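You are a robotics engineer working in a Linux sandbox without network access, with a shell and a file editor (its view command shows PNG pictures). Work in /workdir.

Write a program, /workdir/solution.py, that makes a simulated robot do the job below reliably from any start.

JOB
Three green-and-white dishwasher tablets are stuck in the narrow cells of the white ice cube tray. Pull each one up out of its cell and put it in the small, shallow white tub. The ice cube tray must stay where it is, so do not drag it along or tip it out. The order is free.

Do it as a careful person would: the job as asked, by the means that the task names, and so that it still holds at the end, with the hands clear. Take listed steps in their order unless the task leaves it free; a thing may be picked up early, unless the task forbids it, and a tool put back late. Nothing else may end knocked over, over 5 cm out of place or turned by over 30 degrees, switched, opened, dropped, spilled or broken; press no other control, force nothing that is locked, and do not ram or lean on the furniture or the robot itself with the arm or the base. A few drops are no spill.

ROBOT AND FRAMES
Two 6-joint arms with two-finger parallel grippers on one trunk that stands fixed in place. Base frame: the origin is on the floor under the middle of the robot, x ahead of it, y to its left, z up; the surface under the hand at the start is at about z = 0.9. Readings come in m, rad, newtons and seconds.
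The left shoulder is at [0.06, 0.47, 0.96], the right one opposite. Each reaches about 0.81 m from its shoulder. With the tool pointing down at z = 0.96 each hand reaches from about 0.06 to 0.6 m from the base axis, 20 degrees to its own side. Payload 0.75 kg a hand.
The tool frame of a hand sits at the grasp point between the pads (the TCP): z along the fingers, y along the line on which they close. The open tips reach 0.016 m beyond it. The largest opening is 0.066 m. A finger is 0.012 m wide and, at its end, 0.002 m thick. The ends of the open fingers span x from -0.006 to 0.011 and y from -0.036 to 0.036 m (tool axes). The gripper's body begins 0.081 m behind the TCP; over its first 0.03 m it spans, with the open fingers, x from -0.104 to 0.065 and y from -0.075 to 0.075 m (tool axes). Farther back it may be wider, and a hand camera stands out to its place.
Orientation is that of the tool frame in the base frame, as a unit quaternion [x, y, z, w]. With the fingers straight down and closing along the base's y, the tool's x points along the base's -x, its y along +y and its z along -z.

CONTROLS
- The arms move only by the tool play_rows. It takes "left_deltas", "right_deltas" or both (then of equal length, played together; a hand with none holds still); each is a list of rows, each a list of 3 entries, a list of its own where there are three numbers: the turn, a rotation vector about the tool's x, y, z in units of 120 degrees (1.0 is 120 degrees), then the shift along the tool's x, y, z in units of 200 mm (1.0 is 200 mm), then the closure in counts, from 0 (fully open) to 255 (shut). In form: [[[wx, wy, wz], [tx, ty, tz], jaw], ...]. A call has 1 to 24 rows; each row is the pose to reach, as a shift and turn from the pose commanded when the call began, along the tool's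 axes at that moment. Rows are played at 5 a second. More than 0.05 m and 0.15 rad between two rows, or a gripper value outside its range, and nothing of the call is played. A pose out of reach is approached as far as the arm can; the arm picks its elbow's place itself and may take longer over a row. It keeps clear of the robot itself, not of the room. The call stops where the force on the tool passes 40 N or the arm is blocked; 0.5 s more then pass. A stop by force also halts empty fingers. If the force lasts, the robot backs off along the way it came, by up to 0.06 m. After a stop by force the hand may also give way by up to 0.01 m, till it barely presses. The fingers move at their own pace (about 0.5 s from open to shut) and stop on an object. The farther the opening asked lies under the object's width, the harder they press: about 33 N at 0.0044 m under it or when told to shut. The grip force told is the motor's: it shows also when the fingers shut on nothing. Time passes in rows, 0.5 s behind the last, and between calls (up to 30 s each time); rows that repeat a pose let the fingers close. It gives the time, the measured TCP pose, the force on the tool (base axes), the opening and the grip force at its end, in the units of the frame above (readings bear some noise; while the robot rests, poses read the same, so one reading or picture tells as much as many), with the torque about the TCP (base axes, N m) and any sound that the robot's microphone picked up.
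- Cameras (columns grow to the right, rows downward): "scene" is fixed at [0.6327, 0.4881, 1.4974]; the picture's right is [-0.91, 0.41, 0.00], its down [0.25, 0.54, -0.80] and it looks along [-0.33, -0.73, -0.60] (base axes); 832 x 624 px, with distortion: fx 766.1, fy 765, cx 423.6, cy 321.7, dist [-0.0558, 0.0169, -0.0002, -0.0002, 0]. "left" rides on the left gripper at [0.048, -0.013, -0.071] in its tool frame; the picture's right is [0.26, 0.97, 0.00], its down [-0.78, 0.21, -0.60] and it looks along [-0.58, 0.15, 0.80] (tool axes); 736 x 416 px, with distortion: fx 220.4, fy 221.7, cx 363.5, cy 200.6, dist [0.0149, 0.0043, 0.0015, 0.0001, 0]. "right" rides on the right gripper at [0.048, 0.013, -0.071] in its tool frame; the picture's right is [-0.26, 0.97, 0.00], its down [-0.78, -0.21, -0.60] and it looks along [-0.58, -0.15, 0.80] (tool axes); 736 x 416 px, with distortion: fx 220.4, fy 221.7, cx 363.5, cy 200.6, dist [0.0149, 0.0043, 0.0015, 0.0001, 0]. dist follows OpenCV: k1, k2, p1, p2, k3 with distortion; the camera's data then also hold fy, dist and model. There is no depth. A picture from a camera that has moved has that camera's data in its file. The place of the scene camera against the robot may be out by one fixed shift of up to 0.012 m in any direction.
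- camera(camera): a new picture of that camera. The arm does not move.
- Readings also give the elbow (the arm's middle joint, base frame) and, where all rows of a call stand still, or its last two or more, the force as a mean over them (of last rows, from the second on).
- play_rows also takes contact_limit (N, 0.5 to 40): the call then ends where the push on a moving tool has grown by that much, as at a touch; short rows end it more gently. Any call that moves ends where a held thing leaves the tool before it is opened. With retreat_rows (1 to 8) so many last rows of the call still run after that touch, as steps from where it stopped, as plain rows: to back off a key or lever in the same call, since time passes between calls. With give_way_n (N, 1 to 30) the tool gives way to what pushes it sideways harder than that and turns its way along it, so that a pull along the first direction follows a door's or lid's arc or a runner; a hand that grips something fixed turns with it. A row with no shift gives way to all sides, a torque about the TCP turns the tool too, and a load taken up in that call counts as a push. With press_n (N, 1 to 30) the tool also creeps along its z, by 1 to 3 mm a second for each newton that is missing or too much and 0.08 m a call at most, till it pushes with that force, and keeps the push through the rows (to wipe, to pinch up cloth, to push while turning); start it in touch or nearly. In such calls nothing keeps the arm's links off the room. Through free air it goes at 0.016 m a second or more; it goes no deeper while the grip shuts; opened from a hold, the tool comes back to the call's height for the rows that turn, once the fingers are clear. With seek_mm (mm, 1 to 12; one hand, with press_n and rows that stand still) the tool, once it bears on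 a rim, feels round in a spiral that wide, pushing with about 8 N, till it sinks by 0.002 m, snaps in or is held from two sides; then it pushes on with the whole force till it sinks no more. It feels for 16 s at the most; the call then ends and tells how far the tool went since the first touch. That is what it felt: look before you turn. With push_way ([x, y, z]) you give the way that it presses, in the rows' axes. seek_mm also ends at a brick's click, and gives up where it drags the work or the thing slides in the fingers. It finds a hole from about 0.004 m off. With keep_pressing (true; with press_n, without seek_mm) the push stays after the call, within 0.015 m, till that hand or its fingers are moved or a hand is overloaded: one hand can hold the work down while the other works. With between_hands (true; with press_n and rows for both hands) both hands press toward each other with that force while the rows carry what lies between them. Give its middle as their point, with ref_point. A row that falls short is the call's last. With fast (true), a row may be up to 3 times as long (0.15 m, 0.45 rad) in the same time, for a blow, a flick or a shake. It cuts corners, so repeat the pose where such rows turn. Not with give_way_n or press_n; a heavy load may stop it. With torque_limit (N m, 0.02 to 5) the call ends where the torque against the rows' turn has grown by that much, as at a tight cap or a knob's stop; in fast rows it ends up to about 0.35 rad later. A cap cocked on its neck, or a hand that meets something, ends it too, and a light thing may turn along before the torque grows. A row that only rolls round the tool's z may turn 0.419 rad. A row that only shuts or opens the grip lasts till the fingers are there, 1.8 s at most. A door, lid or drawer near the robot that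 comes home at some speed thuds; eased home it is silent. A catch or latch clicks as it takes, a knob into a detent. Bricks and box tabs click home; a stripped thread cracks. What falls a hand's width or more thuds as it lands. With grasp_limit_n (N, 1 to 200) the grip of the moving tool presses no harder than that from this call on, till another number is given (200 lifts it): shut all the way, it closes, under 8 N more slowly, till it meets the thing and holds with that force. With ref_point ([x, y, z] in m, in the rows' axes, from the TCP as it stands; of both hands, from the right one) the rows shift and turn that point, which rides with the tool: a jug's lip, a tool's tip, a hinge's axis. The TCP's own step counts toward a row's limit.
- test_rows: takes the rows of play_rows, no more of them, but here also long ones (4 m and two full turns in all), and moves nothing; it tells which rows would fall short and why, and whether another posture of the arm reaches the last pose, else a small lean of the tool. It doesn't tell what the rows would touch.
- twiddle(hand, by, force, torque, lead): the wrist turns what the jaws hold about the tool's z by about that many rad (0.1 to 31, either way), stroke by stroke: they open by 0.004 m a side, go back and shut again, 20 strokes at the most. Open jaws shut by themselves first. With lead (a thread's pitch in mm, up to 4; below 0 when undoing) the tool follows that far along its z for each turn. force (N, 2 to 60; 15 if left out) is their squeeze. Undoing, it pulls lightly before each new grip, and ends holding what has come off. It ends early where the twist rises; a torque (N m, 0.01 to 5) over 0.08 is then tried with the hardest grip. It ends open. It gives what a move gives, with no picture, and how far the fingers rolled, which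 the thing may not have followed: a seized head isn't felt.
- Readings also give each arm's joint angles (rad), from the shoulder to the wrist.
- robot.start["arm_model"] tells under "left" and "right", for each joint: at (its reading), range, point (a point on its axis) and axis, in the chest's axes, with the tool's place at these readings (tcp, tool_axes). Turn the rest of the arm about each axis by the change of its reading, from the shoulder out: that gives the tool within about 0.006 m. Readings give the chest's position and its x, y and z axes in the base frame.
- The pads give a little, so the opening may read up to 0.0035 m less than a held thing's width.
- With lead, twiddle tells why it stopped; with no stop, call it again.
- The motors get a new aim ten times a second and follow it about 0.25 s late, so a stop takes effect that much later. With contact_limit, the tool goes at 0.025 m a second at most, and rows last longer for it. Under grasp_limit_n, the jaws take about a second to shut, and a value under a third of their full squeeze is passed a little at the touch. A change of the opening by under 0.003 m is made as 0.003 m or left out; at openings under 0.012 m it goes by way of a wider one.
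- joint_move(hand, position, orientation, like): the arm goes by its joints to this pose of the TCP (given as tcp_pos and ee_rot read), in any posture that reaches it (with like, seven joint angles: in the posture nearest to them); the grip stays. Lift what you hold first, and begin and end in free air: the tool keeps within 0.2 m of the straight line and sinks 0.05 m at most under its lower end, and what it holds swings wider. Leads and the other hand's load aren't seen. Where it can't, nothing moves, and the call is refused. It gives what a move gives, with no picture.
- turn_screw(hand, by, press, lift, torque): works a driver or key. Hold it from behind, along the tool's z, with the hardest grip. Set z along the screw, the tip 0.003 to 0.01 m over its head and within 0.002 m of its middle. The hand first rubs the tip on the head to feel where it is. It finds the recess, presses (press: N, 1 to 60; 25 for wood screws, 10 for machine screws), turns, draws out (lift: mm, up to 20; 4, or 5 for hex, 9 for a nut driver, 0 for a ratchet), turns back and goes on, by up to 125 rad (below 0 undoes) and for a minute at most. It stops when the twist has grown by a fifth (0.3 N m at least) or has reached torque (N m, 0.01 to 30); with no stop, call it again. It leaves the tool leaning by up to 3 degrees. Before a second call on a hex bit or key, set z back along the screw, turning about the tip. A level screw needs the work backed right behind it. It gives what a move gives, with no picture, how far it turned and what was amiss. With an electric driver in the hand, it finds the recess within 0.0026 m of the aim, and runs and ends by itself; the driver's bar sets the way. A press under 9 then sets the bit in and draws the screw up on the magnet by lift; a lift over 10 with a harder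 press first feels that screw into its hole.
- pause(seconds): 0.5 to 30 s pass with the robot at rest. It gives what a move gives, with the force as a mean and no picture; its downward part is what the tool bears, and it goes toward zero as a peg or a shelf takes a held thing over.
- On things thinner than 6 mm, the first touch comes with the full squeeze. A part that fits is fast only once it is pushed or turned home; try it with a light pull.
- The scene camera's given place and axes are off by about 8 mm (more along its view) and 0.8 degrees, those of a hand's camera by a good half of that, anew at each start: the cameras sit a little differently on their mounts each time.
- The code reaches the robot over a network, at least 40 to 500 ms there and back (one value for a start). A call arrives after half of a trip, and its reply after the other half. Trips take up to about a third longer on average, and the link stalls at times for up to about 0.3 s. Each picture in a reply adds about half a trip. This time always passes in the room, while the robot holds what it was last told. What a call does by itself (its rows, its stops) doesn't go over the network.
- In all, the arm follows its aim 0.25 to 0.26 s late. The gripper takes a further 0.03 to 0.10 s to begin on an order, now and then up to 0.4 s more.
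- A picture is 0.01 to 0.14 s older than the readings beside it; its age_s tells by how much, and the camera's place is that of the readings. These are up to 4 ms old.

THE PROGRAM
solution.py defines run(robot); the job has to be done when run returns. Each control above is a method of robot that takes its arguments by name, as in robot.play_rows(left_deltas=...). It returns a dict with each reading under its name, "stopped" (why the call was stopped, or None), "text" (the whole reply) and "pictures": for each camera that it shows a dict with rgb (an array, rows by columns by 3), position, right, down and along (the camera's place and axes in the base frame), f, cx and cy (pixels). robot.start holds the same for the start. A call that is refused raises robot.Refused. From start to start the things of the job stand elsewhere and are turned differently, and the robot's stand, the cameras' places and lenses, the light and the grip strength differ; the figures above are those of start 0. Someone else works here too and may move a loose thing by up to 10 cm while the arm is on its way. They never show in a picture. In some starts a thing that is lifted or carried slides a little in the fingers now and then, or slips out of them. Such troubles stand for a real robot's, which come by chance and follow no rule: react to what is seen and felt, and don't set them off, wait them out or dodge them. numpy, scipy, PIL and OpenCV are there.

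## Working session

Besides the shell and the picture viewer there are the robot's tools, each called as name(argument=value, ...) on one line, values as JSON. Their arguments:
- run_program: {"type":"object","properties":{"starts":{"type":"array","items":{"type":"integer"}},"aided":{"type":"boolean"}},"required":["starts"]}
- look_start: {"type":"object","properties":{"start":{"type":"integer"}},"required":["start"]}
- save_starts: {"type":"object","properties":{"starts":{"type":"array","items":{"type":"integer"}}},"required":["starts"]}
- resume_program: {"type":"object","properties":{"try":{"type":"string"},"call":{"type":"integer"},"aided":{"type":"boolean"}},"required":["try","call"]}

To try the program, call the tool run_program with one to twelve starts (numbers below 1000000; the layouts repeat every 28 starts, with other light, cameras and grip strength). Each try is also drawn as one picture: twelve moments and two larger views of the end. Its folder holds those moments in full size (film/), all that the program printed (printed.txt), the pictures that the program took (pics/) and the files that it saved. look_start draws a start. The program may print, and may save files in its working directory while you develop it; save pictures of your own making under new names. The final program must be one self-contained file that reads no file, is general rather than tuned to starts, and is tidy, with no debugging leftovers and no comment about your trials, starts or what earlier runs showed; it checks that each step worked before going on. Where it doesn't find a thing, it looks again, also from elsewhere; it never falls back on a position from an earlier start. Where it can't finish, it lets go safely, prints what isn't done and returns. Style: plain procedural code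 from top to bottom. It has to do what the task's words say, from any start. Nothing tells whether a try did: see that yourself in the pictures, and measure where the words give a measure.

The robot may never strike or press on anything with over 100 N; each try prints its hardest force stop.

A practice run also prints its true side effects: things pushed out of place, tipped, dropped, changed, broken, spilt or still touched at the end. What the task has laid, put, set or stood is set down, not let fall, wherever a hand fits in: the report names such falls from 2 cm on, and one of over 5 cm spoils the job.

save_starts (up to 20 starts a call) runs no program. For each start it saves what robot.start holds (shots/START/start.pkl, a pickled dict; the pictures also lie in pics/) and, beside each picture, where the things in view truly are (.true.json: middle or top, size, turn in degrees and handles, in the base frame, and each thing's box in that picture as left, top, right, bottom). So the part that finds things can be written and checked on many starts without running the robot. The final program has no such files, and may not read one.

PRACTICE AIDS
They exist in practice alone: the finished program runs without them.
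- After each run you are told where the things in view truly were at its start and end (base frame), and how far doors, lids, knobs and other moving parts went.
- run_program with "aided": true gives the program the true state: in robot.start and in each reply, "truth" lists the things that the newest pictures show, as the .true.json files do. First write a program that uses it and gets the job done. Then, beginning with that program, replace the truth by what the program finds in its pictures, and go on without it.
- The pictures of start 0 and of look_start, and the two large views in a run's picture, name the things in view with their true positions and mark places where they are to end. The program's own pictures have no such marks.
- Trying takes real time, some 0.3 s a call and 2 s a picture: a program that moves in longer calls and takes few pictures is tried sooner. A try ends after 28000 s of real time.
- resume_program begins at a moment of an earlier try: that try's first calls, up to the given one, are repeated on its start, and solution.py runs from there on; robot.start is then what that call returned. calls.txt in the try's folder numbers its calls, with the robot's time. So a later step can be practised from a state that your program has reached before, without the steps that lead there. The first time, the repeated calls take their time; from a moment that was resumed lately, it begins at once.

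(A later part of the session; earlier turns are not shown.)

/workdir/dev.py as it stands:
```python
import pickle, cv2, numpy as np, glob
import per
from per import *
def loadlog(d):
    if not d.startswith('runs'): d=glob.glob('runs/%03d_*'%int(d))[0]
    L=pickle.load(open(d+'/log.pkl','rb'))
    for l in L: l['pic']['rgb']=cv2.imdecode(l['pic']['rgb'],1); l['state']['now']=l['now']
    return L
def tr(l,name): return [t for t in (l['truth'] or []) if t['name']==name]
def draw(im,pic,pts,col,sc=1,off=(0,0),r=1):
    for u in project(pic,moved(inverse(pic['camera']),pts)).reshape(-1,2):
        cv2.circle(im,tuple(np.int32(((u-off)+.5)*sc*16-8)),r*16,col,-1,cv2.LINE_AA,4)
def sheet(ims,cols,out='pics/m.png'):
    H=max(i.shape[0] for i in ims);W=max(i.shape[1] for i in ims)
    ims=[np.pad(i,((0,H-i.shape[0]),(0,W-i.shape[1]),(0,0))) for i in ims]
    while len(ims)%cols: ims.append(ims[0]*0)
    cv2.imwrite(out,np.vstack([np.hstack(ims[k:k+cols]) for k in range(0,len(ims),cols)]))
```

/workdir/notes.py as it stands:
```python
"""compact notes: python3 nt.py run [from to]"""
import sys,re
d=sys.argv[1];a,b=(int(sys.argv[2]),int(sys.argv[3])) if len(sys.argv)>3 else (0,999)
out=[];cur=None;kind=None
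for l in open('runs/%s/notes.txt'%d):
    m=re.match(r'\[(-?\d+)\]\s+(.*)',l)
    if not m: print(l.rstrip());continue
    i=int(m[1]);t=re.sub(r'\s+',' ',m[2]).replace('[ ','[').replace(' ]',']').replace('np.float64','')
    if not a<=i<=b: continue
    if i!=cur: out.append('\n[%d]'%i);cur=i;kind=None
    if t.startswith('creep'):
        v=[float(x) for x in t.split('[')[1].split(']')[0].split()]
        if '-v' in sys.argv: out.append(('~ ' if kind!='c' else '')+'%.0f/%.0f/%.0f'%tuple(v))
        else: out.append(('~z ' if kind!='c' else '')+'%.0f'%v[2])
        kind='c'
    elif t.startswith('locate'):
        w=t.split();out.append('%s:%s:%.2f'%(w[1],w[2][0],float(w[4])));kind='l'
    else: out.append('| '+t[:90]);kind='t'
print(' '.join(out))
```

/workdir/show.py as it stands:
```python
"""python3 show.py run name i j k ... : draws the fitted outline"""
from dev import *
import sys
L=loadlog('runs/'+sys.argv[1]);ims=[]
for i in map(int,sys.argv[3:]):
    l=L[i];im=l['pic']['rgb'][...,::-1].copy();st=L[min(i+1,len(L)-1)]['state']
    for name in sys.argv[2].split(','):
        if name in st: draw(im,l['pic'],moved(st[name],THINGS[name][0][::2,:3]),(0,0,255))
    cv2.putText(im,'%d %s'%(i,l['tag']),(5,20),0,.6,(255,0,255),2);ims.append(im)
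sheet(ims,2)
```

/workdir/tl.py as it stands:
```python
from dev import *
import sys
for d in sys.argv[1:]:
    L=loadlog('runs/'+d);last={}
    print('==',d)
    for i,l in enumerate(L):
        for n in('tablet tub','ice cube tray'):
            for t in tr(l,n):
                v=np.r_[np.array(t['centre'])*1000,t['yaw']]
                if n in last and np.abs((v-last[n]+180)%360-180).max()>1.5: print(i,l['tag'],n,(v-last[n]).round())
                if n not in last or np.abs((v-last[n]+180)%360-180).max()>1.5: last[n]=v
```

run_program(starts=[3,10,13,17,18,19,20,21], aided=true)

```text
start 3: the program ran to its end; ended at 223 s after 227 calls; force stops 0; side effects: none; picture: runs/012_start3/film.png
truly, at the start (base frame, m): dishwasher tablet middle [0.308, -0.134, 0.922], turned 22.0 degrees; tablet tub middle [0.541, -0.072, 0.917], turned -174.0 degrees; dishwasher tablet middle [0.35, -0.075, 0.922], turned 29.0 degrees; dishwasher tablet middle [0.39, -0.021, 0.922], turned 21.0 degrees; ice cube tray middle [0.337, -0.062, 0.916], turned 54.0 degrees; egg cup middle [0.37, 0.25, 0.931], turned -90.0 degrees; hob power key middle [0.304, -0.42, 0.906], slid to -0.0 (shut 0.0, open 0.002); hob minus key middle [0.304, -0.46, 0.906], slid to -0.0 (shut 0.0, open 0.002); hob plus key middle [0.304, -0.5, 0.906], slid to -0.0 (shut 0.0, open 0.002); kettle lid middle [0.628, 0.284, 1.078], turned -104.0 degrees; kettle switch middle [0.64, 0.166, 0.938], turned to -0.0 degrees (shut 0.0, open 14.0); kettle middle [0.63, 0.294, 1.039], turned -104.0 degrees; saucepan lid middle [0.685, -0.335, 1.021], turned -115.0 degrees; hob one zone key middle [0.304, -0.56, 0.906], slid to -0.0 (shut 0.0, open 0.002); top narrow drawer middle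 [0.487, -0.034, 0.739], slid to 0.0 (shut 0.0, open 0.4); cream dishwasher programme dial middle [0.257, 0.305, 0.739], turned to 90.0 degrees (shut 0.0, open 135.0)
truly, at the end (base frame, m): dishwasher tablet middle [0.573, -0.077, 0.922], turned 133.0 degrees; tablet tub middle [0.541, -0.072, 0.917], turned -174.0 degrees; dishwasher tablet middle [0.524, -0.055, 0.922], turned 134.0 degrees; dishwasher tablet middle [0.514, -0.091, 0.922], turned 39.0 degrees; ice cube tray middle [0.339, -0.059, 0.916], turned 54.0 degrees; egg cup middle [0.37, 0.25, 0.931], turned -90.0 degrees; hob power key middle [0.304, -0.42, 0.906], slid to -0.0 (shut 0.0, open 0.002); hob minus key middle [0.304, -0.46, 0.906], slid to -0.0 (shut 0.0, open 0.002); hob plus key middle [0.304, -0.5, 0.906], slid to -0.0 (shut 0.0, open 0.002); cream dishwasher programme dial middle [0.257, 0.305, 0.739], turned to 90.0 degrees (shut 0.0, open 135.0); hob one zone key middle [0.304, -0.56, 0.906], slid to -0.0 (shut 0.0, open 0.002)
truly, parts that move: hob power key slides from 0 (shut) to 2 (open) mm: -0 at the start, -0 to -0 on the way, -0 at the end; hob minus key slides from 0 (shut) to 2 (open) mm: -0 at the start, -0 to -0 on the way, -0 at the end; hob plus key slides from 0 (shut) to 2 (open) mm: -0 at the start, -0 to -0 on the way, -0 at the end; kettle switch turns from 0 (shut) to 14 (open) degrees: -0 at the start, -0 to -0 on the way, -0 at the end; hob one zone key slides from 0 (shut) to 2 (open) mm: -0 at the start, -0 to -0 on the way, -0 at the end; top narrow drawer slides from 0 (shut) to 400 (open) mm: 0 at the start, 0 to 0 on the way, 0 at the end; cream dishwasher programme dial turns from 0 (shut) to 135 (open) degrees: 90 at the start, 90 to 90 on the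 way, 90 at the end; second narrow drawer slides from 0 (shut) to 400 (open) mm: 0 at the start, 0 to 0 on the way, 0 at the end
All three tablets are in the tub.
pics 39 attempts 3 stops 0 cpu 21

start 10: the program ran to its end; ended at 263 s after 256 calls; force stops 0; side effects: none; picture: runs/012_start10/film.png
truly, at the start (base frame, m): dishwasher tablet middle [0.408, -0.092, 0.922], turned 78.0 degrees; tablet tub middle [0.588, 0.066, 0.917], turned -98.0 degrees; dishwasher tablet middle [0.391, -0.024, 0.922], turned 78.0 degrees; dishwasher tablet middle [0.373, 0.045, 0.922], turned 75.0 degrees; ice cube tray middle [0.372, -0.023, 0.916], turned 104.0 degrees; egg cup middle [0.37, 0.25, 0.931], turned -90.0 degrees; hob power key middle [0.304, -0.42, 0.906], slid to -0.0 (shut 0.0, open 0.002); hob minus key middle [0.304, -0.46, 0.906], slid to -0.0 (shut 0.0, open 0.002); kettle lid middle [0.628, 0.284, 1.078], turned -104.0 degrees; hob plus key middle [0.304, -0.5, 0.906], slid to -0.0 (shut 0.0, open 0.002); kettle switch middle [0.64, 0.166, 0.938], turned to -0.0 degrees (shut 0.0, open 14.0); kettle middle [0.63, 0.294, 1.039], turned -104.0 degrees
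truly, at the end (base frame, m): dishwasher tablet middle [0.581, 0.031, 0.917], turned -137.0 degrees; tablet tub middle [0.582, 0.069, 0.917], turned -99.0 degrees; dishwasher tablet middle [0.561, 0.049, 0.922], turned 159.0 degrees; dishwasher tablet middle [0.604, 0.09, 0.922], turned 49.0 degrees; ice cube tray middle [0.37, -0.02, 0.916], turned 105.0 degrees; egg cup middle [0.37, 0.25, 0.931], turned -90.0 degrees; hob power key middle [0.304, -0.42, 0.906], slid to -0.0 (shut 0.0, open 0.002); hob minus key middle [0.304, -0.46, 0.906], slid to -0.0 (shut 0.0, open 0.002); hob plus key middle [0.304, -0.5, 0.906], slid to -0.0 (shut 0.0, open 0.002); cream dishwasher programme dial middle [0.257, 0.305, 0.739], turned to 90.0 degrees (shut 0.0, open 135.0); hob one zone key middle [0.304, -0.56, 0.906], slid to -0.0 (shut 0.0, open 0.002)
truly, parts that move: hob power key slides from 0 (shut) to 2 (open) mm: -0 at the start, -0 to -0 on the way, -0 at the end; hob minus key slides from 0 (shut) to 2 (open) mm: -0 at the start, -0 to -0 on the way, -0 at the end; hob plus key slides from 0 (shut) to 2 (open) mm: -0 at the start, -0 to -0 on the way, -0 at the end; kettle switch turns from 0 (shut) to 14 (open) degrees: -0 at the start, -0 to -0 on the way, -0 at the end; hob one zone key slides from 0 (shut) to 2 (open) mm: -0 at the start, -0 to -0 on the way, -0 at the end; cream dishwasher programme dial turns from 0 (shut) to 135 (open) degrees: 90 at the start, 90 to 90 on the way, 90 at the end; top narrow drawer slides from 0 (shut) to 400 (open) mm: 0 at the start, 0 to 0 on the way, 0 at the end; second narrow drawer slides from 0 (shut) to 400 (open) mm: 0 at the start, 0 to 0 on the way, 0 at the end
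All three tablets are in the tub.
pics 50 attempts 3 stops 0 cpu 28

start 13: the program ran to its end; ended at 215 s after 207 calls; force stops 0; side effects: none; picture: runs/012_start13/film.png
truly, at the start (base frame, m): dishwasher tablet middle [0.384, -0.004, 0.922], turned -115.0 degrees; tablet tub middle [0.556, 0.013, 0.917], turned -178.0 degrees; dishwasher tablet middle [0.341, -0.061, 0.922], turned -115.0 degrees; dishwasher tablet middle [0.298, -0.116, 0.922], turned -120.0 degrees; ice cube tray middle [0.352, -0.076, 0.916], turned -128.0 degrees; egg cup middle [0.37, 0.25, 0.931], turned -90.0 degrees; hob power key middle [0.304, -0.42, 0.906], slid to -0.0 (shut 0.0, open 0.002); hob minus key middle [0.304, -0.46, 0.906], slid to -0.0 (shut 0.0, open 0.002); hob plus key middle [0.304, -0.5, 0.906], slid to -0.0 (shut 0.0, open 0.002); kettle lid middle [0.628, 0.284, 1.078], turned -104.0 degrees; kettle middle [0.63, 0.294, 1.039], turned -104.0 degrees; kettle switch middle [0.64, 0.166, 0.938], turned to -0.0 degrees (shut 0.0, open 14.0); hob one zone key middle [0.304, -0.56, 0.906], slid to -0.0 (shut 0.0, open 0.002); cream dishwasher programme dial middle [0.257, 0.305, 0.739], turned to 90.0 degrees (shut 0.0, open 135.0); saucepan lid middle [0.685, -0.335, 1.021], turned -115.0 degrees; kettle base middle [0.628, 0.284, 0.911], turned -104.0 degrees
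truly, at the end (base frame, m): dishwasher tablet middle [0.595, 0.022, 0.922], turned -130.0 degrees; tablet tub middle [0.556, 0.013, 0.917], turned -178.0 degrees; dishwasher tablet middle [0.521, 0.018, 0.917], turned -137.0 degrees; dishwasher tablet middle [0.554, -0.013, 0.917], turned -134.0 degrees; ice cube tray middle [0.352, -0.077, 0.916], turned -128.0 degrees; egg cup middle [0.37, 0.25, 0.931], turned -90.0 degrees; hob power key middle [0.304, -0.42, 0.906], slid to -0.0 (shut 0.0, open 0.002); hob minus key middle [0.304, -0.46, 0.906], slid to -0.0 (shut 0.0, open 0.002); hob plus key middle [0.304, -0.5, 0.906], slid to -0.0 (shut 0.0, open 0.002); cream dishwasher programme dial middle [0.257, 0.305, 0.739], turned to 90.0 degrees (shut 0.0, open 135.0); hob one zone key middle [0.304, -0.56, 0.906], slid to -0.0 (shut 0.0, open 0.002)
truly, parts that move: hob power key slides from 0 (shut) to 2 (open) mm: -0 at the start, -0 to -0 on the way, -0 at the end; hob minus key slides from 0 (shut) to 2 (open) mm: -0 at the start, -0 to -0 on the way, -0 at the end; hob plus key slides from 0 (shut) to 2 (open) mm: -0 at the start, -0 to -0 on the way, -0 at the end; kettle switch turns from 0 (shut) to 14 (open) degrees: -0 at the start, -0 to -0 on the way, -0 at the end; hob one zone key slides from 0 (shut) to 2 (open) mm: -0 at the start, -0 to -0 on the way, -0 at the end; cream dishwasher programme dial turns from 0 (shut) to 135 (open) degrees: 90 at the start, 90 to 90 on the way, 90 at the end; top narrow drawer slides from 0 (shut) to 400 (open) mm: 0 at the start, 0 to 0 on the way, 0 at the end; second narrow drawer slides from 0 (shut) to 400 (open) mm: 0 at the start, 0 to 0 on the way, 0 at the end
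All three tablets are in the tub.
pics 38 attempts 3 stops 0 cpu 18

start 17: the program ran to its end; ended at 255 s after 280 calls; force stops 0; side effects: tablet was dropped, not set down; dishwasher tablet was let fall 86 cm into its place; picture: runs/012_start17/film.png
truly, at the start (base frame, m): dishwasher tablet middle [0.402, -0.136, 0.922], turned 54.0 degrees; tablet tub middle [0.583, 0.047, 0.917], turned 106.0 degrees; dishwasher tablet middle [0.415, -0.067, 0.922], turned 53.0 degrees; dishwasher tablet middle [0.428, 0.003, 0.922], turned 51.0 degrees; ice cube tray middle [0.398, -0.058, 0.916], turned 80.0 degrees; egg cup middle [0.37, 0.3, 0.931], turned -90.0 degrees; hob power key middle [0.304, -0.37, 0.906], slid to -0.0 (shut 0.0, open 0.002); hob minus key middle [0.304, -0.41, 0.906], slid to -0.0 (shut 0.0, open 0.002); hob plus key middle [0.304, -0.45, 0.906], slid to -0.0 (shut 0.0, open 0.002); kettle lid middle [0.628, 0.334, 1.078], turned -104.0 degrees; kettle switch middle [0.64, 0.216, 0.938], turned to -0.0 degrees (shut 0.0, open 14.0); kettle middle [0.631, 0.344, 1.039], turned -104.0 degrees; hob one zone key middle [0.304, -0.51, 0.906], slid to -0.0 (shut 0.0, open 0.002)
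truly, at the end (base frame, m): dishwasher tablet middle [0.565, 0.056, 0.917], turned -140.0 degrees; tablet tub middle [0.584, 0.048, 0.917], turned 106.0 degrees; dishwasher tablet middle [0.586, 0.017, 0.922], turned 59.0 degrees; ice cube tray middle [0.397, -0.056, 0.916], turned 80.0 degrees; hob power key middle [0.304, -0.37, 0.906], slid to -0.0 (shut 0.0, open 0.002); egg cup middle [0.37, 0.3, 0.931], turned -90.0 degrees; cream dishwasher programme dial middle [0.257, 0.355, 0.739], turned to 90.0 degrees (shut 0.0, open 135.0)
truly, parts that move: hob power key slides from 0 (shut) to 2 (open) mm: -0 at the start, -0 to -0 on the way, -0 at the end; hob minus key slides from 0 (shut) to 2 (open) mm: -0 at the start, -0 to -0 on the way, -0 at the end; hob plus key slides from 0 (shut) to 2 (open) mm: -0 at the start, -0 to -0 on the way, -0 at the end; kettle switch turns from 0 (shut) to 14 (open) degrees: -0 at the start, -0 to -0 on the way, -0 at the end; hob one zone key slides from 0 (shut) to 2 (open) mm: -0 at the start, -0 to -0 on the way, -0 at the end; hob two zone key slides from 0 (shut) to 2 (open) mm: -0 at the start, -0 to -0 on the way, -0 at the end; cream dishwasher programme dial turns from 0 (shut) to 135 (open) degrees: 90 at the start, 90 to 90 on the way, 90 at the end; top narrow drawer slides from 0 (shut) to 400 (open) mm: 0 at the start, 0 to 0 on the way, 0 at the end
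All three tablets are in the tub.
pics 62 attempts 4 stops 1 cpu 31

start 18: the program ran to its end; ended at 248 s after 217 calls; force stops 0; side effects: none; picture: runs/012_start18/film.png
truly, at the start (base frame, m): dishwasher tablet middle [0.361, -0.075, 0.922], turned 67.0 degrees; tablet tub middle [0.537, 0.011, 0.917], turned -93.0 degrees; dishwasher tablet middle [0.357, -0.005, 0.922], turned 67.0 degrees; dishwasher tablet middle [0.353, 0.066, 0.922], turned 64.0 degrees; ice cube tray middle [0.339, 0.0, 0.916], turned 94.0 degrees; egg cup middle [0.37, 0.2, 0.931], turned -90.0 degrees; kettle lid middle [0.628, 0.234, 1.078], turned -104.0 degrees; kettle middle [0.631, 0.244, 1.039], turned -104.0 degrees; cream dishwasher programme dial middle [0.257, 0.255, 0.739], turned to 90.0 degrees (shut 0.0, open 135.0); kettle switch middle [0.64, 0.116, 0.938], turned to -0.0 degrees (shut 0.0, open 14.0); kettle base middle [0.628, 0.234, 0.911], turned -104.0 degrees; hob power key middle [0.304, -0.47, 0.906], slid to -0.0 (shut 0.0, open 0.002); top narrow drawer middle [0.487, -0.084, 0.739], slid to 0.0 (shut 0.0, open 0.4)
truly, at the end (base frame, m): dishwasher tablet middle [0.516, 0.016, 0.917], turned -133.0 degrees; tablet tub middle [0.537, 0.011, 0.917], turned -93.0 degrees; dishwasher tablet middle [0.559, -0.007, 0.922], turned 128.0 degrees; dishwasher tablet middle [0.556, 0.025, 0.922], turned 38.0 degrees; ice cube tray middle [0.339, 0.002, 0.916], turned 93.0 degrees; egg cup middle [0.37, 0.2, 0.931], turned -90.0 degrees; hob power key middle [0.304, -0.47, 0.906], slid to -0.0 (shut 0.0, open 0.002); cream dishwasher programme dial middle [0.257, 0.255, 0.739], turned to 90.0 degrees (shut 0.0, open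 135.0); hob minus key middle [0.304, -0.51, 0.906], slid to -0.0 (shut 0.0, open 0.002); hob plus key middle [0.304, -0.55, 0.906], slid to -0.0 (shut 0.0, open 0.002)
truly, parts that move: cream dishwasher programme dial turns from 0 (shut) to 135 (open) degrees: 90 at the start, 90 to 90 on the way, 90 at the end; kettle switch turns from 0 (shut) to 14 (open) degrees: -0 at the start, -0 to -0 on the way, -0 at the end; hob power key slides from 0 (shut) to 2 (open) mm: -0 at the start, -0 to -0 on the way, -0 at the end; top narrow drawer slides from 0 (shut) to 400 (open) mm: 0 at the start, 0 to 0 on the way, 0 at the end; hob minus key slides from 0 (shut) to 2 (open) mm: -0 at the start, -0 to -0 on the way, -0 at the end; hob plus key slides from 0 (shut) to 2 (open) mm: -0 at the start, -0 to -0 on the way, -0 at the end; second narrow drawer slides from 0 (shut) to 400 (open) mm: 0 at the start, 0 to 0 on the way, 0 at the end
All three tablets are in the tub.
pics 39 attempts 3 stops 0 cpu 21

start 19: the program ran to its end; ended at 221 s after 239 calls; force stops 0; side effects: none; picture: runs/012_start19/film.png
truly, at the start (base frame, m): dishwasher tablet middle [0.278, 0.096, 0.922], turned -25.0 degrees; tablet tub middle [0.581, -0.024, 0.917], turned 119.0 degrees; dishwasher tablet middle [0.282, 0.027, 0.922], turned -25.0 degrees; dishwasher tablet middle [0.29, -0.046, 0.922], turned -27.0 degrees; ice cube tray middle [0.301, 0.023, 0.916], turned -86.0 degrees; egg cup middle [0.37, 0.25, 0.931], turned -90.0 degrees; hob power key middle [0.304, -0.42, 0.906], slid to -0.0 (shut 0.0, open 0.002); kettle lid middle [0.628, 0.284, 1.078], turned -104.0 degrees; kettle middle [0.63, 0.294, 1.039], turned -104.0 degrees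; kettle switch middle [0.64, 0.166, 0.938], turned to -0.0 degrees (shut 0.0, open 14.0); cream dishwasher programme dial middle [0.257, 0.305, 0.739], turned to 90.0 degrees (shut 0.0, open 135.0); hob minus key middle [0.304, -0.46, 0.906], slid to -0.0 (shut 0.0, open 0.002); top narrow drawer middle [0.487, -0.034, 0.739], slid to 0.0 (shut 0.0, open 0.4)
truly, at the end (base frame, m): dishwasher tablet middle [0.584, -0.002, 0.917], turned 139.0 degrees; tablet tub middle [0.581, -0.024, 0.917], turned 119.0 degrees; dishwasher tablet middle [0.594, -0.048, 0.922], turned -54.0 degrees; dishwasher tablet middle [0.544, -0.011, 0.917], turned -141.0 degrees; ice cube tray middle [0.3, 0.023, 0.916], turned -86.0 degrees; egg cup middle [0.37, 0.25, 0.931], turned -90.0 degrees; hob power key middle [0.304, -0.42, 0.906], slid to -0.0 (shut 0.0, open 0.002); hob minus key middle [0.304, -0.46, 0.906], slid to -0.0 (shut 0.0, open 0.002); hob plus key middle [0.304, -0.5, 0.906], slid to -0.0 (shut 0.0, open 0.002); cream dishwasher programme dial middle [0.257, 0.305, 0.739], turned to 90.0 degrees (shut 0.0, open 135.0); hob one zone key middle [0.304, -0.56, 0.906], slid to -0.0 (shut 0.0, open 0.002)
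truly, parts that move: hob power key slides from 0 (shut) to 2 (open) mm: -0 at the start, -0 to -0 on the way, -0 at the end; kettle switch turns from 0 (shut) to 14 (open) degrees: -0 at the start, -0 to -0 on the way, -0 at the end; cream dishwasher programme dial turns from 0 (shut) to 135 (open) degrees: 90 at the start, 90 to 90 on the way, 90 at the end; hob minus key slides from 0 (shut) to 2 (open) mm: -0 at the start, -0 to -0 on the way, -0 at the end; top narrow drawer slides from 0 (shut) to 400 (open) mm: 0 at the start, 0 to 0 on the way, 0 at the end; hob plus key slides from 0 (shut) to 2 (open) mm: -0 at the start, -0 to -0 on the way, -0 at the end; hob one zone key slides from 0 (shut) to 2 (open) mm: -0 at the start, -0 to -0 on the way, -0 at the end; second narrow drawer slides from 0 (shut) to 400 (open) mm: 0 at the start, 0 to 0 on the way, 0 at the end
All three tablets are in the tub.
pics 43 attempts 3 stops 0 cpu 16

start 20: the program ran to its end; ended at 260 s after 227 calls; force stops 0; side effects: none; picture: runs/012_start20/film.png
truly, at the start (base frame, m): dishwasher tablet middle [0.423, -0.103, 0.922], turned 80.0 degrees; tablet tub middle [0.572, -0.024, 0.917], turned 172.0 degrees; dishwasher tablet middle [0.404, -0.036, 0.922], turned 80.0 degrees; dishwasher tablet middle [0.385, 0.033, 0.922], turned 77.0 degrees; ice cube tray middle [0.385, -0.035, 0.916], turned 106.0 degrees; egg cup middle [0.37, 0.3, 0.931], turned -90.0 degrees; hob power key middle [0.304, -0.37, 0.906], slid to -0.0 (shut 0.0, open 0.002); hob minus key middle [0.304, -0.41, 0.906], slid to -0.0 (shut 0.0, open 0.002); hob plus key middle [0.304, -0.45, 0.906], slid to -0.0 (shut 0.0, open 0.002); kettle switch middle [0.64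, 0.216, 0.938], turned to -0.0 degrees (shut 0.0, open 14.0); kettle lid middle [0.628, 0.334, 1.078], turned -104.0 degrees; hob one zone key middle [0.304, -0.51, 0.906], slid to -0.0 (shut 0.0, open 0.002); kettle middle [0.631, 0.344, 1.039], turned -104.0 degrees; top narrow drawer middle [0.487, 0.016, 0.739], slid to 0.0 (shut 0.0, open 0.4)
truly, at the end (base frame, m): dishwasher tablet middle [0.576, -0.05, 0.917], turned -142.0 degrees; tablet tub middle [0.572, -0.024, 0.917], turned 172.0 degrees; dishwasher tablet middle [0.561, 0.002, 0.922], turned 138.0 degrees; dishwasher tablet middle [0.558, -0.037, 0.922], turned 62.0 degrees; ice cube tray middle [0.384, -0.035, 0.916], turned 106.0 degrees; hob power key middle [0.304, -0.37, 0.906], slid to -0.0 (shut 0.0, open 0.002); egg cup middle [0.37, 0.3, 0.931], turned -90.0 degrees; hob minus key middle [0.304, -0.41, 0.906], slid to -0.0 (shut 0.0, open 0.002); hob plus key middle [0.304, -0.45, 0.906], slid to -0.0 (shut 0.0, open 0.002); cream dishwasher programme dial middle [0.257, 0.355, 0.739], turned to 90.0 degrees (shut 0.0, open 135.0)
truly, parts that move: hob power key slides from 0 (shut) to 2 (open) mm: -0 at the start, -0 to -0 on the way, -0 at the end; hob minus key slides from 0 (shut) to 2 (open) mm: -0 at the start, -0 to -0 on the way, -0 at the end; hob plus key slides from 0 (shut) to 2 (open) mm: -0 at the start, -0 to -0 on the way, -0 at the end; kettle switch turns from 0 (shut) to 14 (open) degrees: -0 at the start, -0 to -0 on the way, -0 at the end; hob one zone key slides from 0 (shut) to 2 (open) mm: -0 at the start, -0 to -0 on the way, -0 at the end; top narrow drawer slides from 0 (shut) to 400 (open) mm: 0 at the start, 0 to 0 on the way, 0 at the end; hob two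 zone key slides from 0 (shut) to 2 (open) mm: -0 at the start, -0 to -0 on the way, -0 at the end; cream dishwasher programme dial turns from 0 (shut) to 135 (open) degrees: 90 at the start, 90 to 90 on the way, 90 at the end
All three tablets are in the tub.
pics 39 attempts 3 stops 0 cpu 22

start 21: the program ran to its end; ended at 203 s after 200 calls; force stops 0; side effects: none; picture: runs/012_start21/film.png
truly, at the start (base frame, m): dishwasher tablet middle [0.389, -0.004, 0.922], turned -115.0 degrees; tablet tub middle [0.552, 0.028, 0.917], turned 3.0 degrees; dishwasher tablet middle [0.39, -0.074, 0.922], turned -115.0 degrees; dishwasher tablet middle [0.391, -0.145, 0.922], turned -118.0 degrees; ice cube tray middle [0.408, -0.079, 0.916], turned -89.0 degrees; egg cup middle [0.37, 0.25, 0.931], turned -90.0 degrees; hob power key middle [0.304, -0.42, 0.906], slid to -0.0 (shut 0.0, open 0.002); hob minus key middle [0.304, -0.46, 0.906], slid to -0.0 (shut 0.0, open 0.002); hob plus key middle [0.304, -0.5, 0.906], slid to -0.0 (shut 0.0, open 0.002); kettle lid middle [0.628, 0.284, 1.078], turned -104.0 degrees; kettle switch middle [0.64, 0.166, 0.938], turned to -0.0 degrees (shut 0.0, open 14.0); kettle middle [0.63, 0.294, 1.039], turned -104.0 degrees; saucepan lid middle [0.685, -0.335, 1.021], turned -115.0 degrees; hob one zone key middle [0.304, -0.56, 0.906], slid to -0.0 (shut 0.0, open 0.002); top narrow drawer middle [0.487, -0.034, 0.739], slid to 0.0 (shut 0.0, open 0.4); cream dishwasher programme dial middle [0.257, 0.305, 0.739], turned to 90.0 degrees (shut 0.0, open 135.0)
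truly, at the end (base frame, m): dishwasher tablet middle [0.544, 0.023, 0.922], turned -61.0 degrees; tablet tub middle [0.552, 0.028, 0.917], turned 3.0 degrees; dishwasher tablet middle [0.515, 0.028, 0.917], turned -128.0 degrees; dishwasher tablet middle [0.556, 0.003, 0.917], turned -131.0 degrees; ice cube tray middle [0.408, -0.085, 0.916], turned -89.0 degrees; egg cup middle [0.37, 0.25, 0.931], turned -90.0 degrees; hob power key middle [0.304, -0.42, 0.906], slid to -0.0 (shut 0.0, open 0.002); hob minus key middle [0.304, -0.46, 0.906], slid to -0.0 (shut 0.0, open 0.002); hob plus key middle [0.304, -0.5, 0.906], slid to -0.0 (shut 0.0, open 0.002); cream dishwasher programme dial middle [0.257, 0.305, 0.739], turned to 90.0 degrees (shut 0.0, open 135.0); hob one zone key middle [0.304, -0.56, 0.906], slid to -0.0 (shut 0.0, open 0.002)
truly, parts that move: hob power key slides from 0 (shut) to 2 (open) mm: -0 at the start, -0 to -0 on the way, -0 at the end; hob minus key slides from 0 (shut) to 2 (open) mm: -0 at the start, -0 to -0 on the way, -0 at the end; hob plus key slides from 0 (shut) to 2 (open) mm: -0 at the start, -0 to -0 on the way, -0 at the end; kettle switch turns from 0 (shut) to 14 (open) degrees: -0 at the start, -0 to -0 on the way, -0 at the end; hob one zone key slides from 0 (shut) to 2 (open) mm: -0 at the start, -0 to -0 on the way, -0 at the end; top narrow drawer slides from 0 (shut) to 400 (open) mm: 0 at the start, 0 to 0 on the way, 0 at the end; cream dishwasher programme dial turns from 0 (shut) to 135 (open) degrees: 90 at the start, 90 to 90 on the way, 90 at the end; second narrow drawer slides from 0 (shut) to 400 (open) mm: 0 at the start, 0 to 0 on the way, 0 at the end
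All three tablets are in the tub.
pics 37 attempts 3 stops 0 cpu 15
```

```bash
cd /workdir && python3 notes.py 012_start17 | cut -c1-260; python3 tl.py 012_start{17,10,21}; python3 - <<'E'
from dev import *
L=loadlog('runs/012_start17')
for i,l in enumerate(L):
    print(i,l['tag'],l['cam'][0],l['call'],[tuple(np.int32(np.round(np.array(t['centre'])*1000))) and '%d/%d/%d'%tuple(np.round(np.array(t['centre'])*1000)) for t in tr(l,'dishwasher tablet')])
E
```

```text
[0] tray:s:0.93 tub:s:0.75 | survey scene [True, True] 3 0 | attempt 0 right [425.2 -53.7 922.] [(0.89), (0.66), 0.5, (1.01), 0.5, (1.59)] | mount right 0.37 
[1] | mount right 0.815 
[3] tray:r:0.92 | close 0 [9.9 15.8 67.1] 13.9 0.015 
[4] tray:r:0.90 | close 1 [-1.6 0. 11.6] 2.42 0.015 ~z 12 10 6 2 2 2 -2 
[5] tray:r:0.84 | close 2 [0.2 -0.6 -2.2] 2.25 0.015 ~z -2 -2 1 
[6] tray:r:0.82 | close 3 [0.2 -0.8 0.6] 2.22 0.015 | shut 0.014 18.8 ~z -16 -15 -13 -6 -3 -3 3 
[7] | lift [1.3 1.1 18.8] 0.925 [-0. -0.4 0.] ~z -16 -14 -12 -11 -5 1 | STOPPED call 36 stopped in row 3 (right hand): the held thing left the tool; the commanded ~z -12 -12 -6 -2 0 
[8] tray:s:1.02 tub:s:0.76 tub:s:0.76 | survey scene [True, True] 3 0 | attempt 1 right [414.7 -62.2 922.] [(0.79), (0.69), 0.5, (1.04), 0.5, (1.92)] 
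[9] tray:r:0.97 | close 0 [-7.9 -0.2 73.1] 2.33 0.015 
[10] tray:r:0.96 | close 1 [0.9 0.4 37.8] 0.442 0.015 ~z -0 24 19 16 10 9 8 1 -1 
[11] tray:r:0.92 | close 2 [-0.3 -0.6 12.6] 1.34 0.015 ~z 13 9 8 4 2 0 
[12] tray:r:0.90 | close 3 [0.1 0.2 0.3] 1.29 0.015 | shut 0.014 18.5 ~z -16 -16 -14 -7 -3 -1 -1 -0 
[13] | lift [1.6 -0.1 15.8] 0.916 [-0.4 -0. 0.2] ~z -16 -13 -9 -6 -6 -2 1 
[14] tub:s:0.50 tub:s:0.50 tub:s:0.54 
[15] tub:r:0.28 tub:r:0.41 tub:r:0.41 
[16] tub:s:0.66 tub:s:0.66 tub:s:0.66 
[17] tub:r:0.36 tub:r:0.48 tub:r:0.48 
[18] tub:s:0.72 tub:s:0.72 tub:s:0.72 
[19] tub:r:0.28 tub:r:0.34 tub:r:0.41 
[20] tub:s:0.68 tub:s:0.68 tub:s:0.68 
[21] tub:r:0.31 tub:r:0.34 tub:r:0.37 | release 0 [7. 22.4 422.4 16.7] 
[22] tub:s:0.76 tub:s:0.79 tub:s:0.79 
[23] tub:r:0.41 tub:r:0.41 tub:r:0.43 
[24] tub:s:0.42 tub:s:0.51 tub:s:0.58 
[25] tub:r:0.25 tub:r:0.39 tub:r:0.43 
[26] tub:s:0.32 tub:s:0.43 tub:s:0.43 
[27] tub:r:0.36 tub:r:0.42 tub:r:0.46 
[28] tub:s:0.49 tub:s:0.58 tub:s:0.58 
[29] tub:r:0.56 tub:r:0.56 tub:r:0.56 | release 0 [7. 11.6 383.7 8.] 
[30] tub:s:0.89 
[31] tub:r:0.38 tub:r:0.38 tub:r:0.41 | line [-4.2 0.8 48.] 2.66 ~z 16 16 13 10 8 3 2 -1 31 28 26 21 19 18 12 11 7 4 2 -2 
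[32] tub:s:0.56 tub:s:0.56 tub:s:0.56 | still [0.1 -2.2 -0.] | TEXT heard: thud ~z -12 -12 -10 -6 -4 -1 -0 
[33] tub:r:0.46 tub:r:0.46 | counted 1 0 
[34] tray:s:1.03 tub:s:0.54 tub:s:0.73 | survey scene [True, True] 2 1 | attempt 2 left [436.6 5.2 922.] [(1.17), (0.72), (0.83), (1.92)] | mount left 1 
[36] tray:l:0.93 | close 0 [2.6 13.4 61.9] 3.82 0.015 
[37] tray:l:0.94 | close 1 [4.3 0. 27.4] 0.973 0.015 ~z -0 15 11 11 4 -1 
[38] tray:l:0.95 | close 2 [0.5 1.2 11.8] 1.71 0.015 ~z 12 10 9 7 1 1 1 1 -1 
[39] tray:l:0.94 | close 3 [1. -1.6 -1.3] 1.24 0.015 | shut 0.0143 17.7 ~z -16 -16 -11 -10 -8 -6 -1 2 
[40] | lift [1.4 0.1 17.5] 0.915 [0.6 2.9 0.] ~z -16 -15 -12 -9 -5 -2 0 
[41] tub:s:0.69 tub:s:0.69 tub:s:0.69 
[42] tub:l:0.73 tub:l:0.73 tub:l:0.73 | release 39 [7. 13. 19.1 10.9] 
[43] tub:s:0.65 tub:s:0.65 tub:s:0.65 
[44] tub:l:0.45 tub:l:0.49 tub:l:0.49 | line [-2.6 1.9 48.3] 2.63 ~z 16 15 15 10 8 5 -0 32 29 27 22 21 17 14 11 6 3 0 
[45] tub:s:0.62 tub:s:0.62 tub:s:0.62 | still [0.1 0. -0.] ~z -12 -12 -13 -6 -5 -3 4 
[46] tub:l:0.74 tub:l:0.75 | counted 2 1 
[47] tray:s:1.01 tub:s:0.86 | survey scene [True, True] 1 2 | attempt 3 right [401.7 -146.6 922.] [(0.67), (1.92)] 
[48] tray:r:0.97 | close 0 [0.2 -13.6 61.] 2.71 0.015 
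[49] tray:r:0.96 | close 1 [2. -0.3 37.1] 0.331 0.015 ~z -0 23 22 18 16 11 9 6 1 
[50] tray:r:0.93 | close 2 [2.4 -0.1 14.8] 0.565 0.015 ~z 15 11 8 6 2 1 -0 
[51] tray:r:0.90 | close 3 [-0.2 0. -0.8] 1.01 0.015 | shut 0.014 18.4 ~z -16 -16 -14 -11 -8 -6 -4 -0 
[52] | lift [1.7 1.3 15.9] 0.956 [-0.6 -0.6 -0.2] ~z -16 -14 -10 -8 -4 2 
[53] tub:s:0.63 tub:s:0.63 tub:s:0.63 
[54] tub:r:0.72 tub:r:0.72 tub:r:0.72 | release 45 [7. 11.6 0.5 8.3] 
[55] tub:s:0.56 tub:s:0.57 tub:s:0.57 
[56] tub:r:0.62 tub:r:0.65 tub:r:0.65 | line [-9.3 -15.9 42.1] 6.72 
[57] tub:s:0.64 tub:s:0.64 tub:s:0.64 
[58] tub:r:0.65 tub:r:0.65 tub:r:0.65 | line [-1.2 1.6 46.7] 1.08 ~z 15 15 10 8 4 2 -1 31 26 21 19 13 10 5 4 4 1 -1 
[59] tub:s:0.70 tub:s:0.70 tub:s:0.70 | still [-1.4 0.1 -0.] ~z -12 -14 -6 -6 -4 -1 
[60] tub:r:0.71 tub:r:0.81 | counted 3 2 
[61] tray:s:1.01 tub:s:0.88 | survey scene [True, True] 0 3
== 012_start17
40 pull_out ice cube tray [0. 2. 0. 0.]
== 012_start10
20 pull_out ice cube tray [-2.  3.  0.  1.]
48 deliver tablet tub [-6.  3.  0. -1.]
== 012_start21
29 pull_out ice cube tray [ 0. -6.  0.  0.]
0 survey s 3 ['402/-136/922', '415/-67/922', '428/3/922']
1 look_from r 5 ['402/-136/922', '415/-67/922', '428/3/922']
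2 look_from r 7 ['402/-136/922', '415/-67/922', '428/3/922']
3 sight_tablet r 9 ['402/-136/922', '415/-67/922', '428/3/922']
4 sight_tablet r 11 ['402/-136/922', '415/-67/922', '428/3/922']
5 sight_tablet r 18 ['402/-136/922', '415/-67/922', '428/3/922']
6 sight_tablet r 21 ['402/-136/922', '415/-67/922', '428/3/922']
7 pull_out r 29 ['402/-136/922', '416/-63/941', '428/3/922']
8 survey s 43 ['402/-136/922', '413/-62/922', '428/3/922']
9 sight_tablet r 45 ['402/-136/922', '413/-62/922', '428/3/922']
10 sight_tablet r 47 ['402/-136/922', '413/-62/922', '428/3/922']
11 sight_tablet r 55 ['402/-136/922', '413/-62/922', '428/3/922']
12 sight_tablet r 61 ['402/-136/922', '413/-62/922', '428/3/922']
13 pull_out r 70 ['402/-136/922', '415/-61/938', '427/3/922']
14 sight_tub s 79 ['402/-136/922', '173/-85/973', '427/3/922']
15 sight_tub r 80 ['402/-136/922', '173/-84/973', '427/3/922']
16 sight_tub s 82 ['402/-136/922', '177/-70/1009', '427/3/922']
17 sight_tub r 83 ['402/-136/922', '177/-70/1009', '427/3/922']
18 sight_tub s 85 ['402/-136/922', '158/-139/1022', '427/3/922']
19 sight_tub r 86 ['402/-136/922', '158/-139/1022', '427/3/922']
20 sight_tub s 88 ['402/-136/922', '183/-55/988', '427/3/922']
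21 sight_tub r 89 ['402/-136/922', '183/-55/988', '427/3/922']
22 sight_tub s 91 ['402/-136/922', '197/-55/972', '427/3/922']
23 sight_tub r 92 ['402/-136/922', '197/-54/972', '427/3/922']
24 sight_tub s 94 ['402/-136/922', '188/-95/973', '427/3/922']
25 sight_tub r 95 ['402/-136/922', '188/-95/973', '427/3/922']
26 sight_tub s 97 ['402/-136/922', '192/-143/1007', '427/3/922']
27 sight_tub r 98 ['402/-136/922', '192/-143/1006', '427/3/922']
28 sight_tub s 100 ['402/-136/922', '167/-221/1027', '427/3/922']
29 sight_tub r 101 ['402/-136/922', '167/-222/1027', '427/3/922']
30 sight_tub s 103 ['402/-136/922', '193/-101/971', '427/3/922']
31 sight_tub r 104 ['402/-136/922', '193/-101/971', '427/3/922']
32 lower_into_tub s 123 ['402/-136/922', '195/-96/920', '427/3/922']
33 deliver r 134 ['402/-136/922', '195/-96/64', '427/3/922']
34 survey s 136 ['402/-136/922', '427/3/922']
35 look_from l 138 ['402/-136/922', '427/3/922']
36 sight_tablet l 140 ['402/-136/922', '427/3/922']
37 sight_tablet l 142 ['402/-136/922', '427/3/922']
38 sight_tablet l 147 ['402/-136/922', '427/3/922']
39 sight_tablet l 156 ['402/-136/922', '427/3/922']
40 pull_out l 165 ['402/-134/922', '429/4/939']
41 sight_tub s 174 ['402/-134/922', '530/86/980']
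42 sight_tub l 175 ['402/-134/922', '530/86/980']
43 sight_tub s 177 ['402/-134/922', '577/21/976']
44 sight_tub l 178 ['402/-134/922', '577/21/976']
45 lower_into_tub s 195 ['402/-134/922', '579/18/928']
46 deliver l 205 ['402/-134/922', '585/16/922']
47 survey s 207 ['402/-134/922', '585/16/922']
48 sight_tablet r 209 ['402/-134/922', '585/16/922']
49 sight_tablet r 211 ['402/-134/922', '585/16/922']
50 sight_tablet r 219 ['402/-134/922', '585/16/922']
51 sight_tablet r 226 ['402/-134/922', '585/16/922']
52 pull_out r 235 ['404/-131/938', '585/16/922']
53 sight_tub s 243 ['543/13/990', '585/16/922']
54 sight_tub r 244 ['544/13/990', '585/16/922']
55 sight_tub s 246 ['575/49/969', '585/16/922']
56 sight_tub r 247 ['575/49/969', '585/16/922']
57 sight_tub s 249 ['570/63/974', '585/16/922']
58 sight_tub r 250 ['570/63/974', '585/16/922']
59 lower_into_tub s 267 ['573/64/926', '586/17/922']
60 deliver r 278 ['565/56/917', '586/17/922']
61 survey s 280 ['565/56/917', '586/17/922']
```

View /workdir/runs/012_start17/film.png

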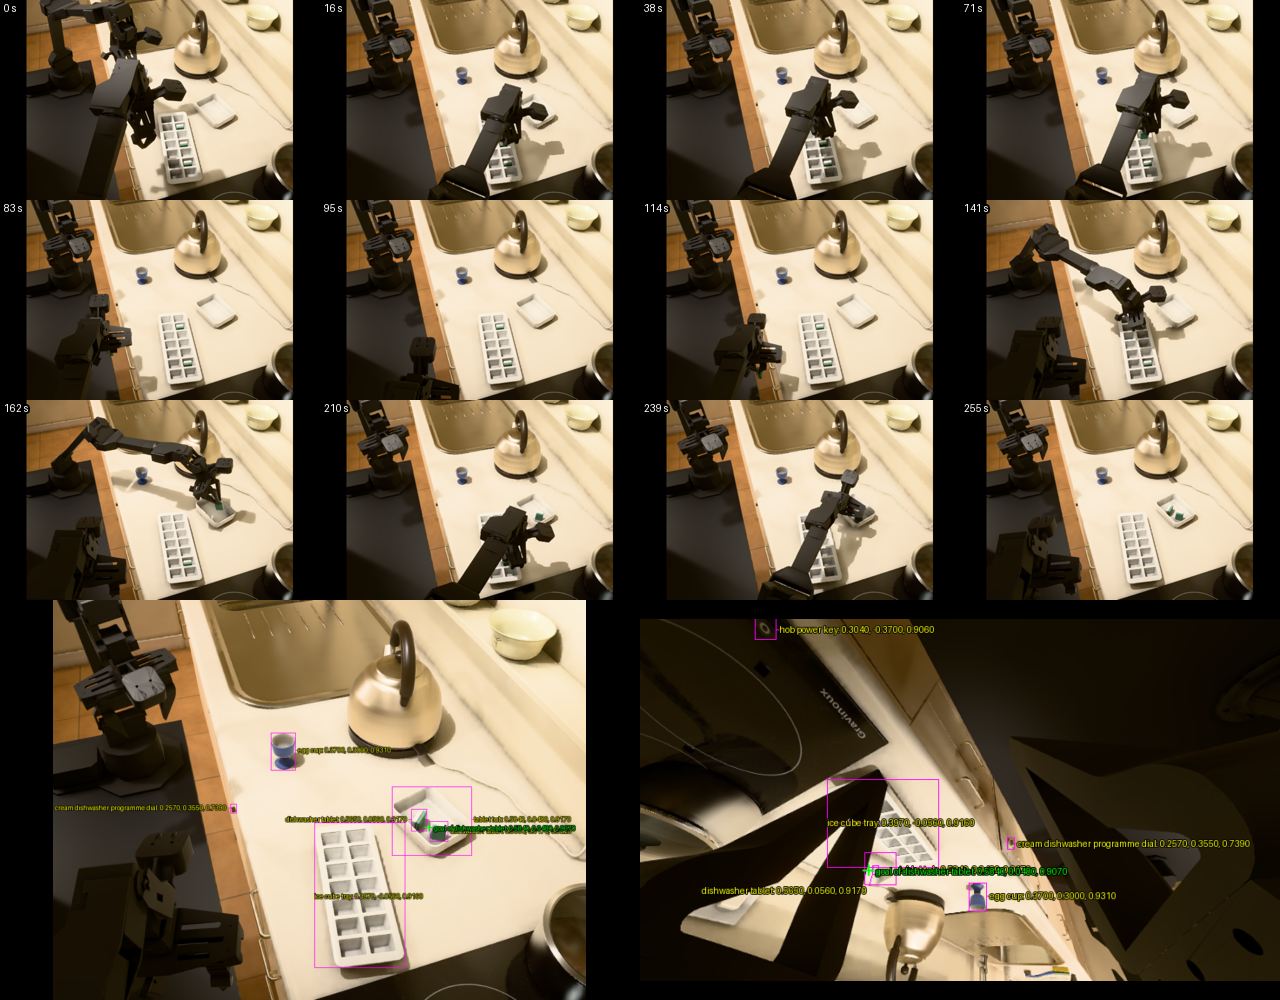

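```bash
cd /workdir && python3 show.py 012_start17 tray,tub 0 8 30 34; python3 - <<'E'
from dev import *
L=loadlog('runs/012_start17')
for i in (0,1,8,9,14,15,30,34,35):
    s=L[i]['state']
    if 'tub' in s: print(i,s['tub'][:3,3]*1000)
E
```

```text
1 [193.9 -13.8 935. ]
8 [184.5 -27.6 935. ]
9 [184.5 -27.4 935. ]
14 [184.4 -27.  935. ]
15 [184.4 -27.  935. ]
30 [ 207.  -120.7  935. ]
34 [ 211.  -120.3  935. ]
35 [591.8  49.2 935. ]
```

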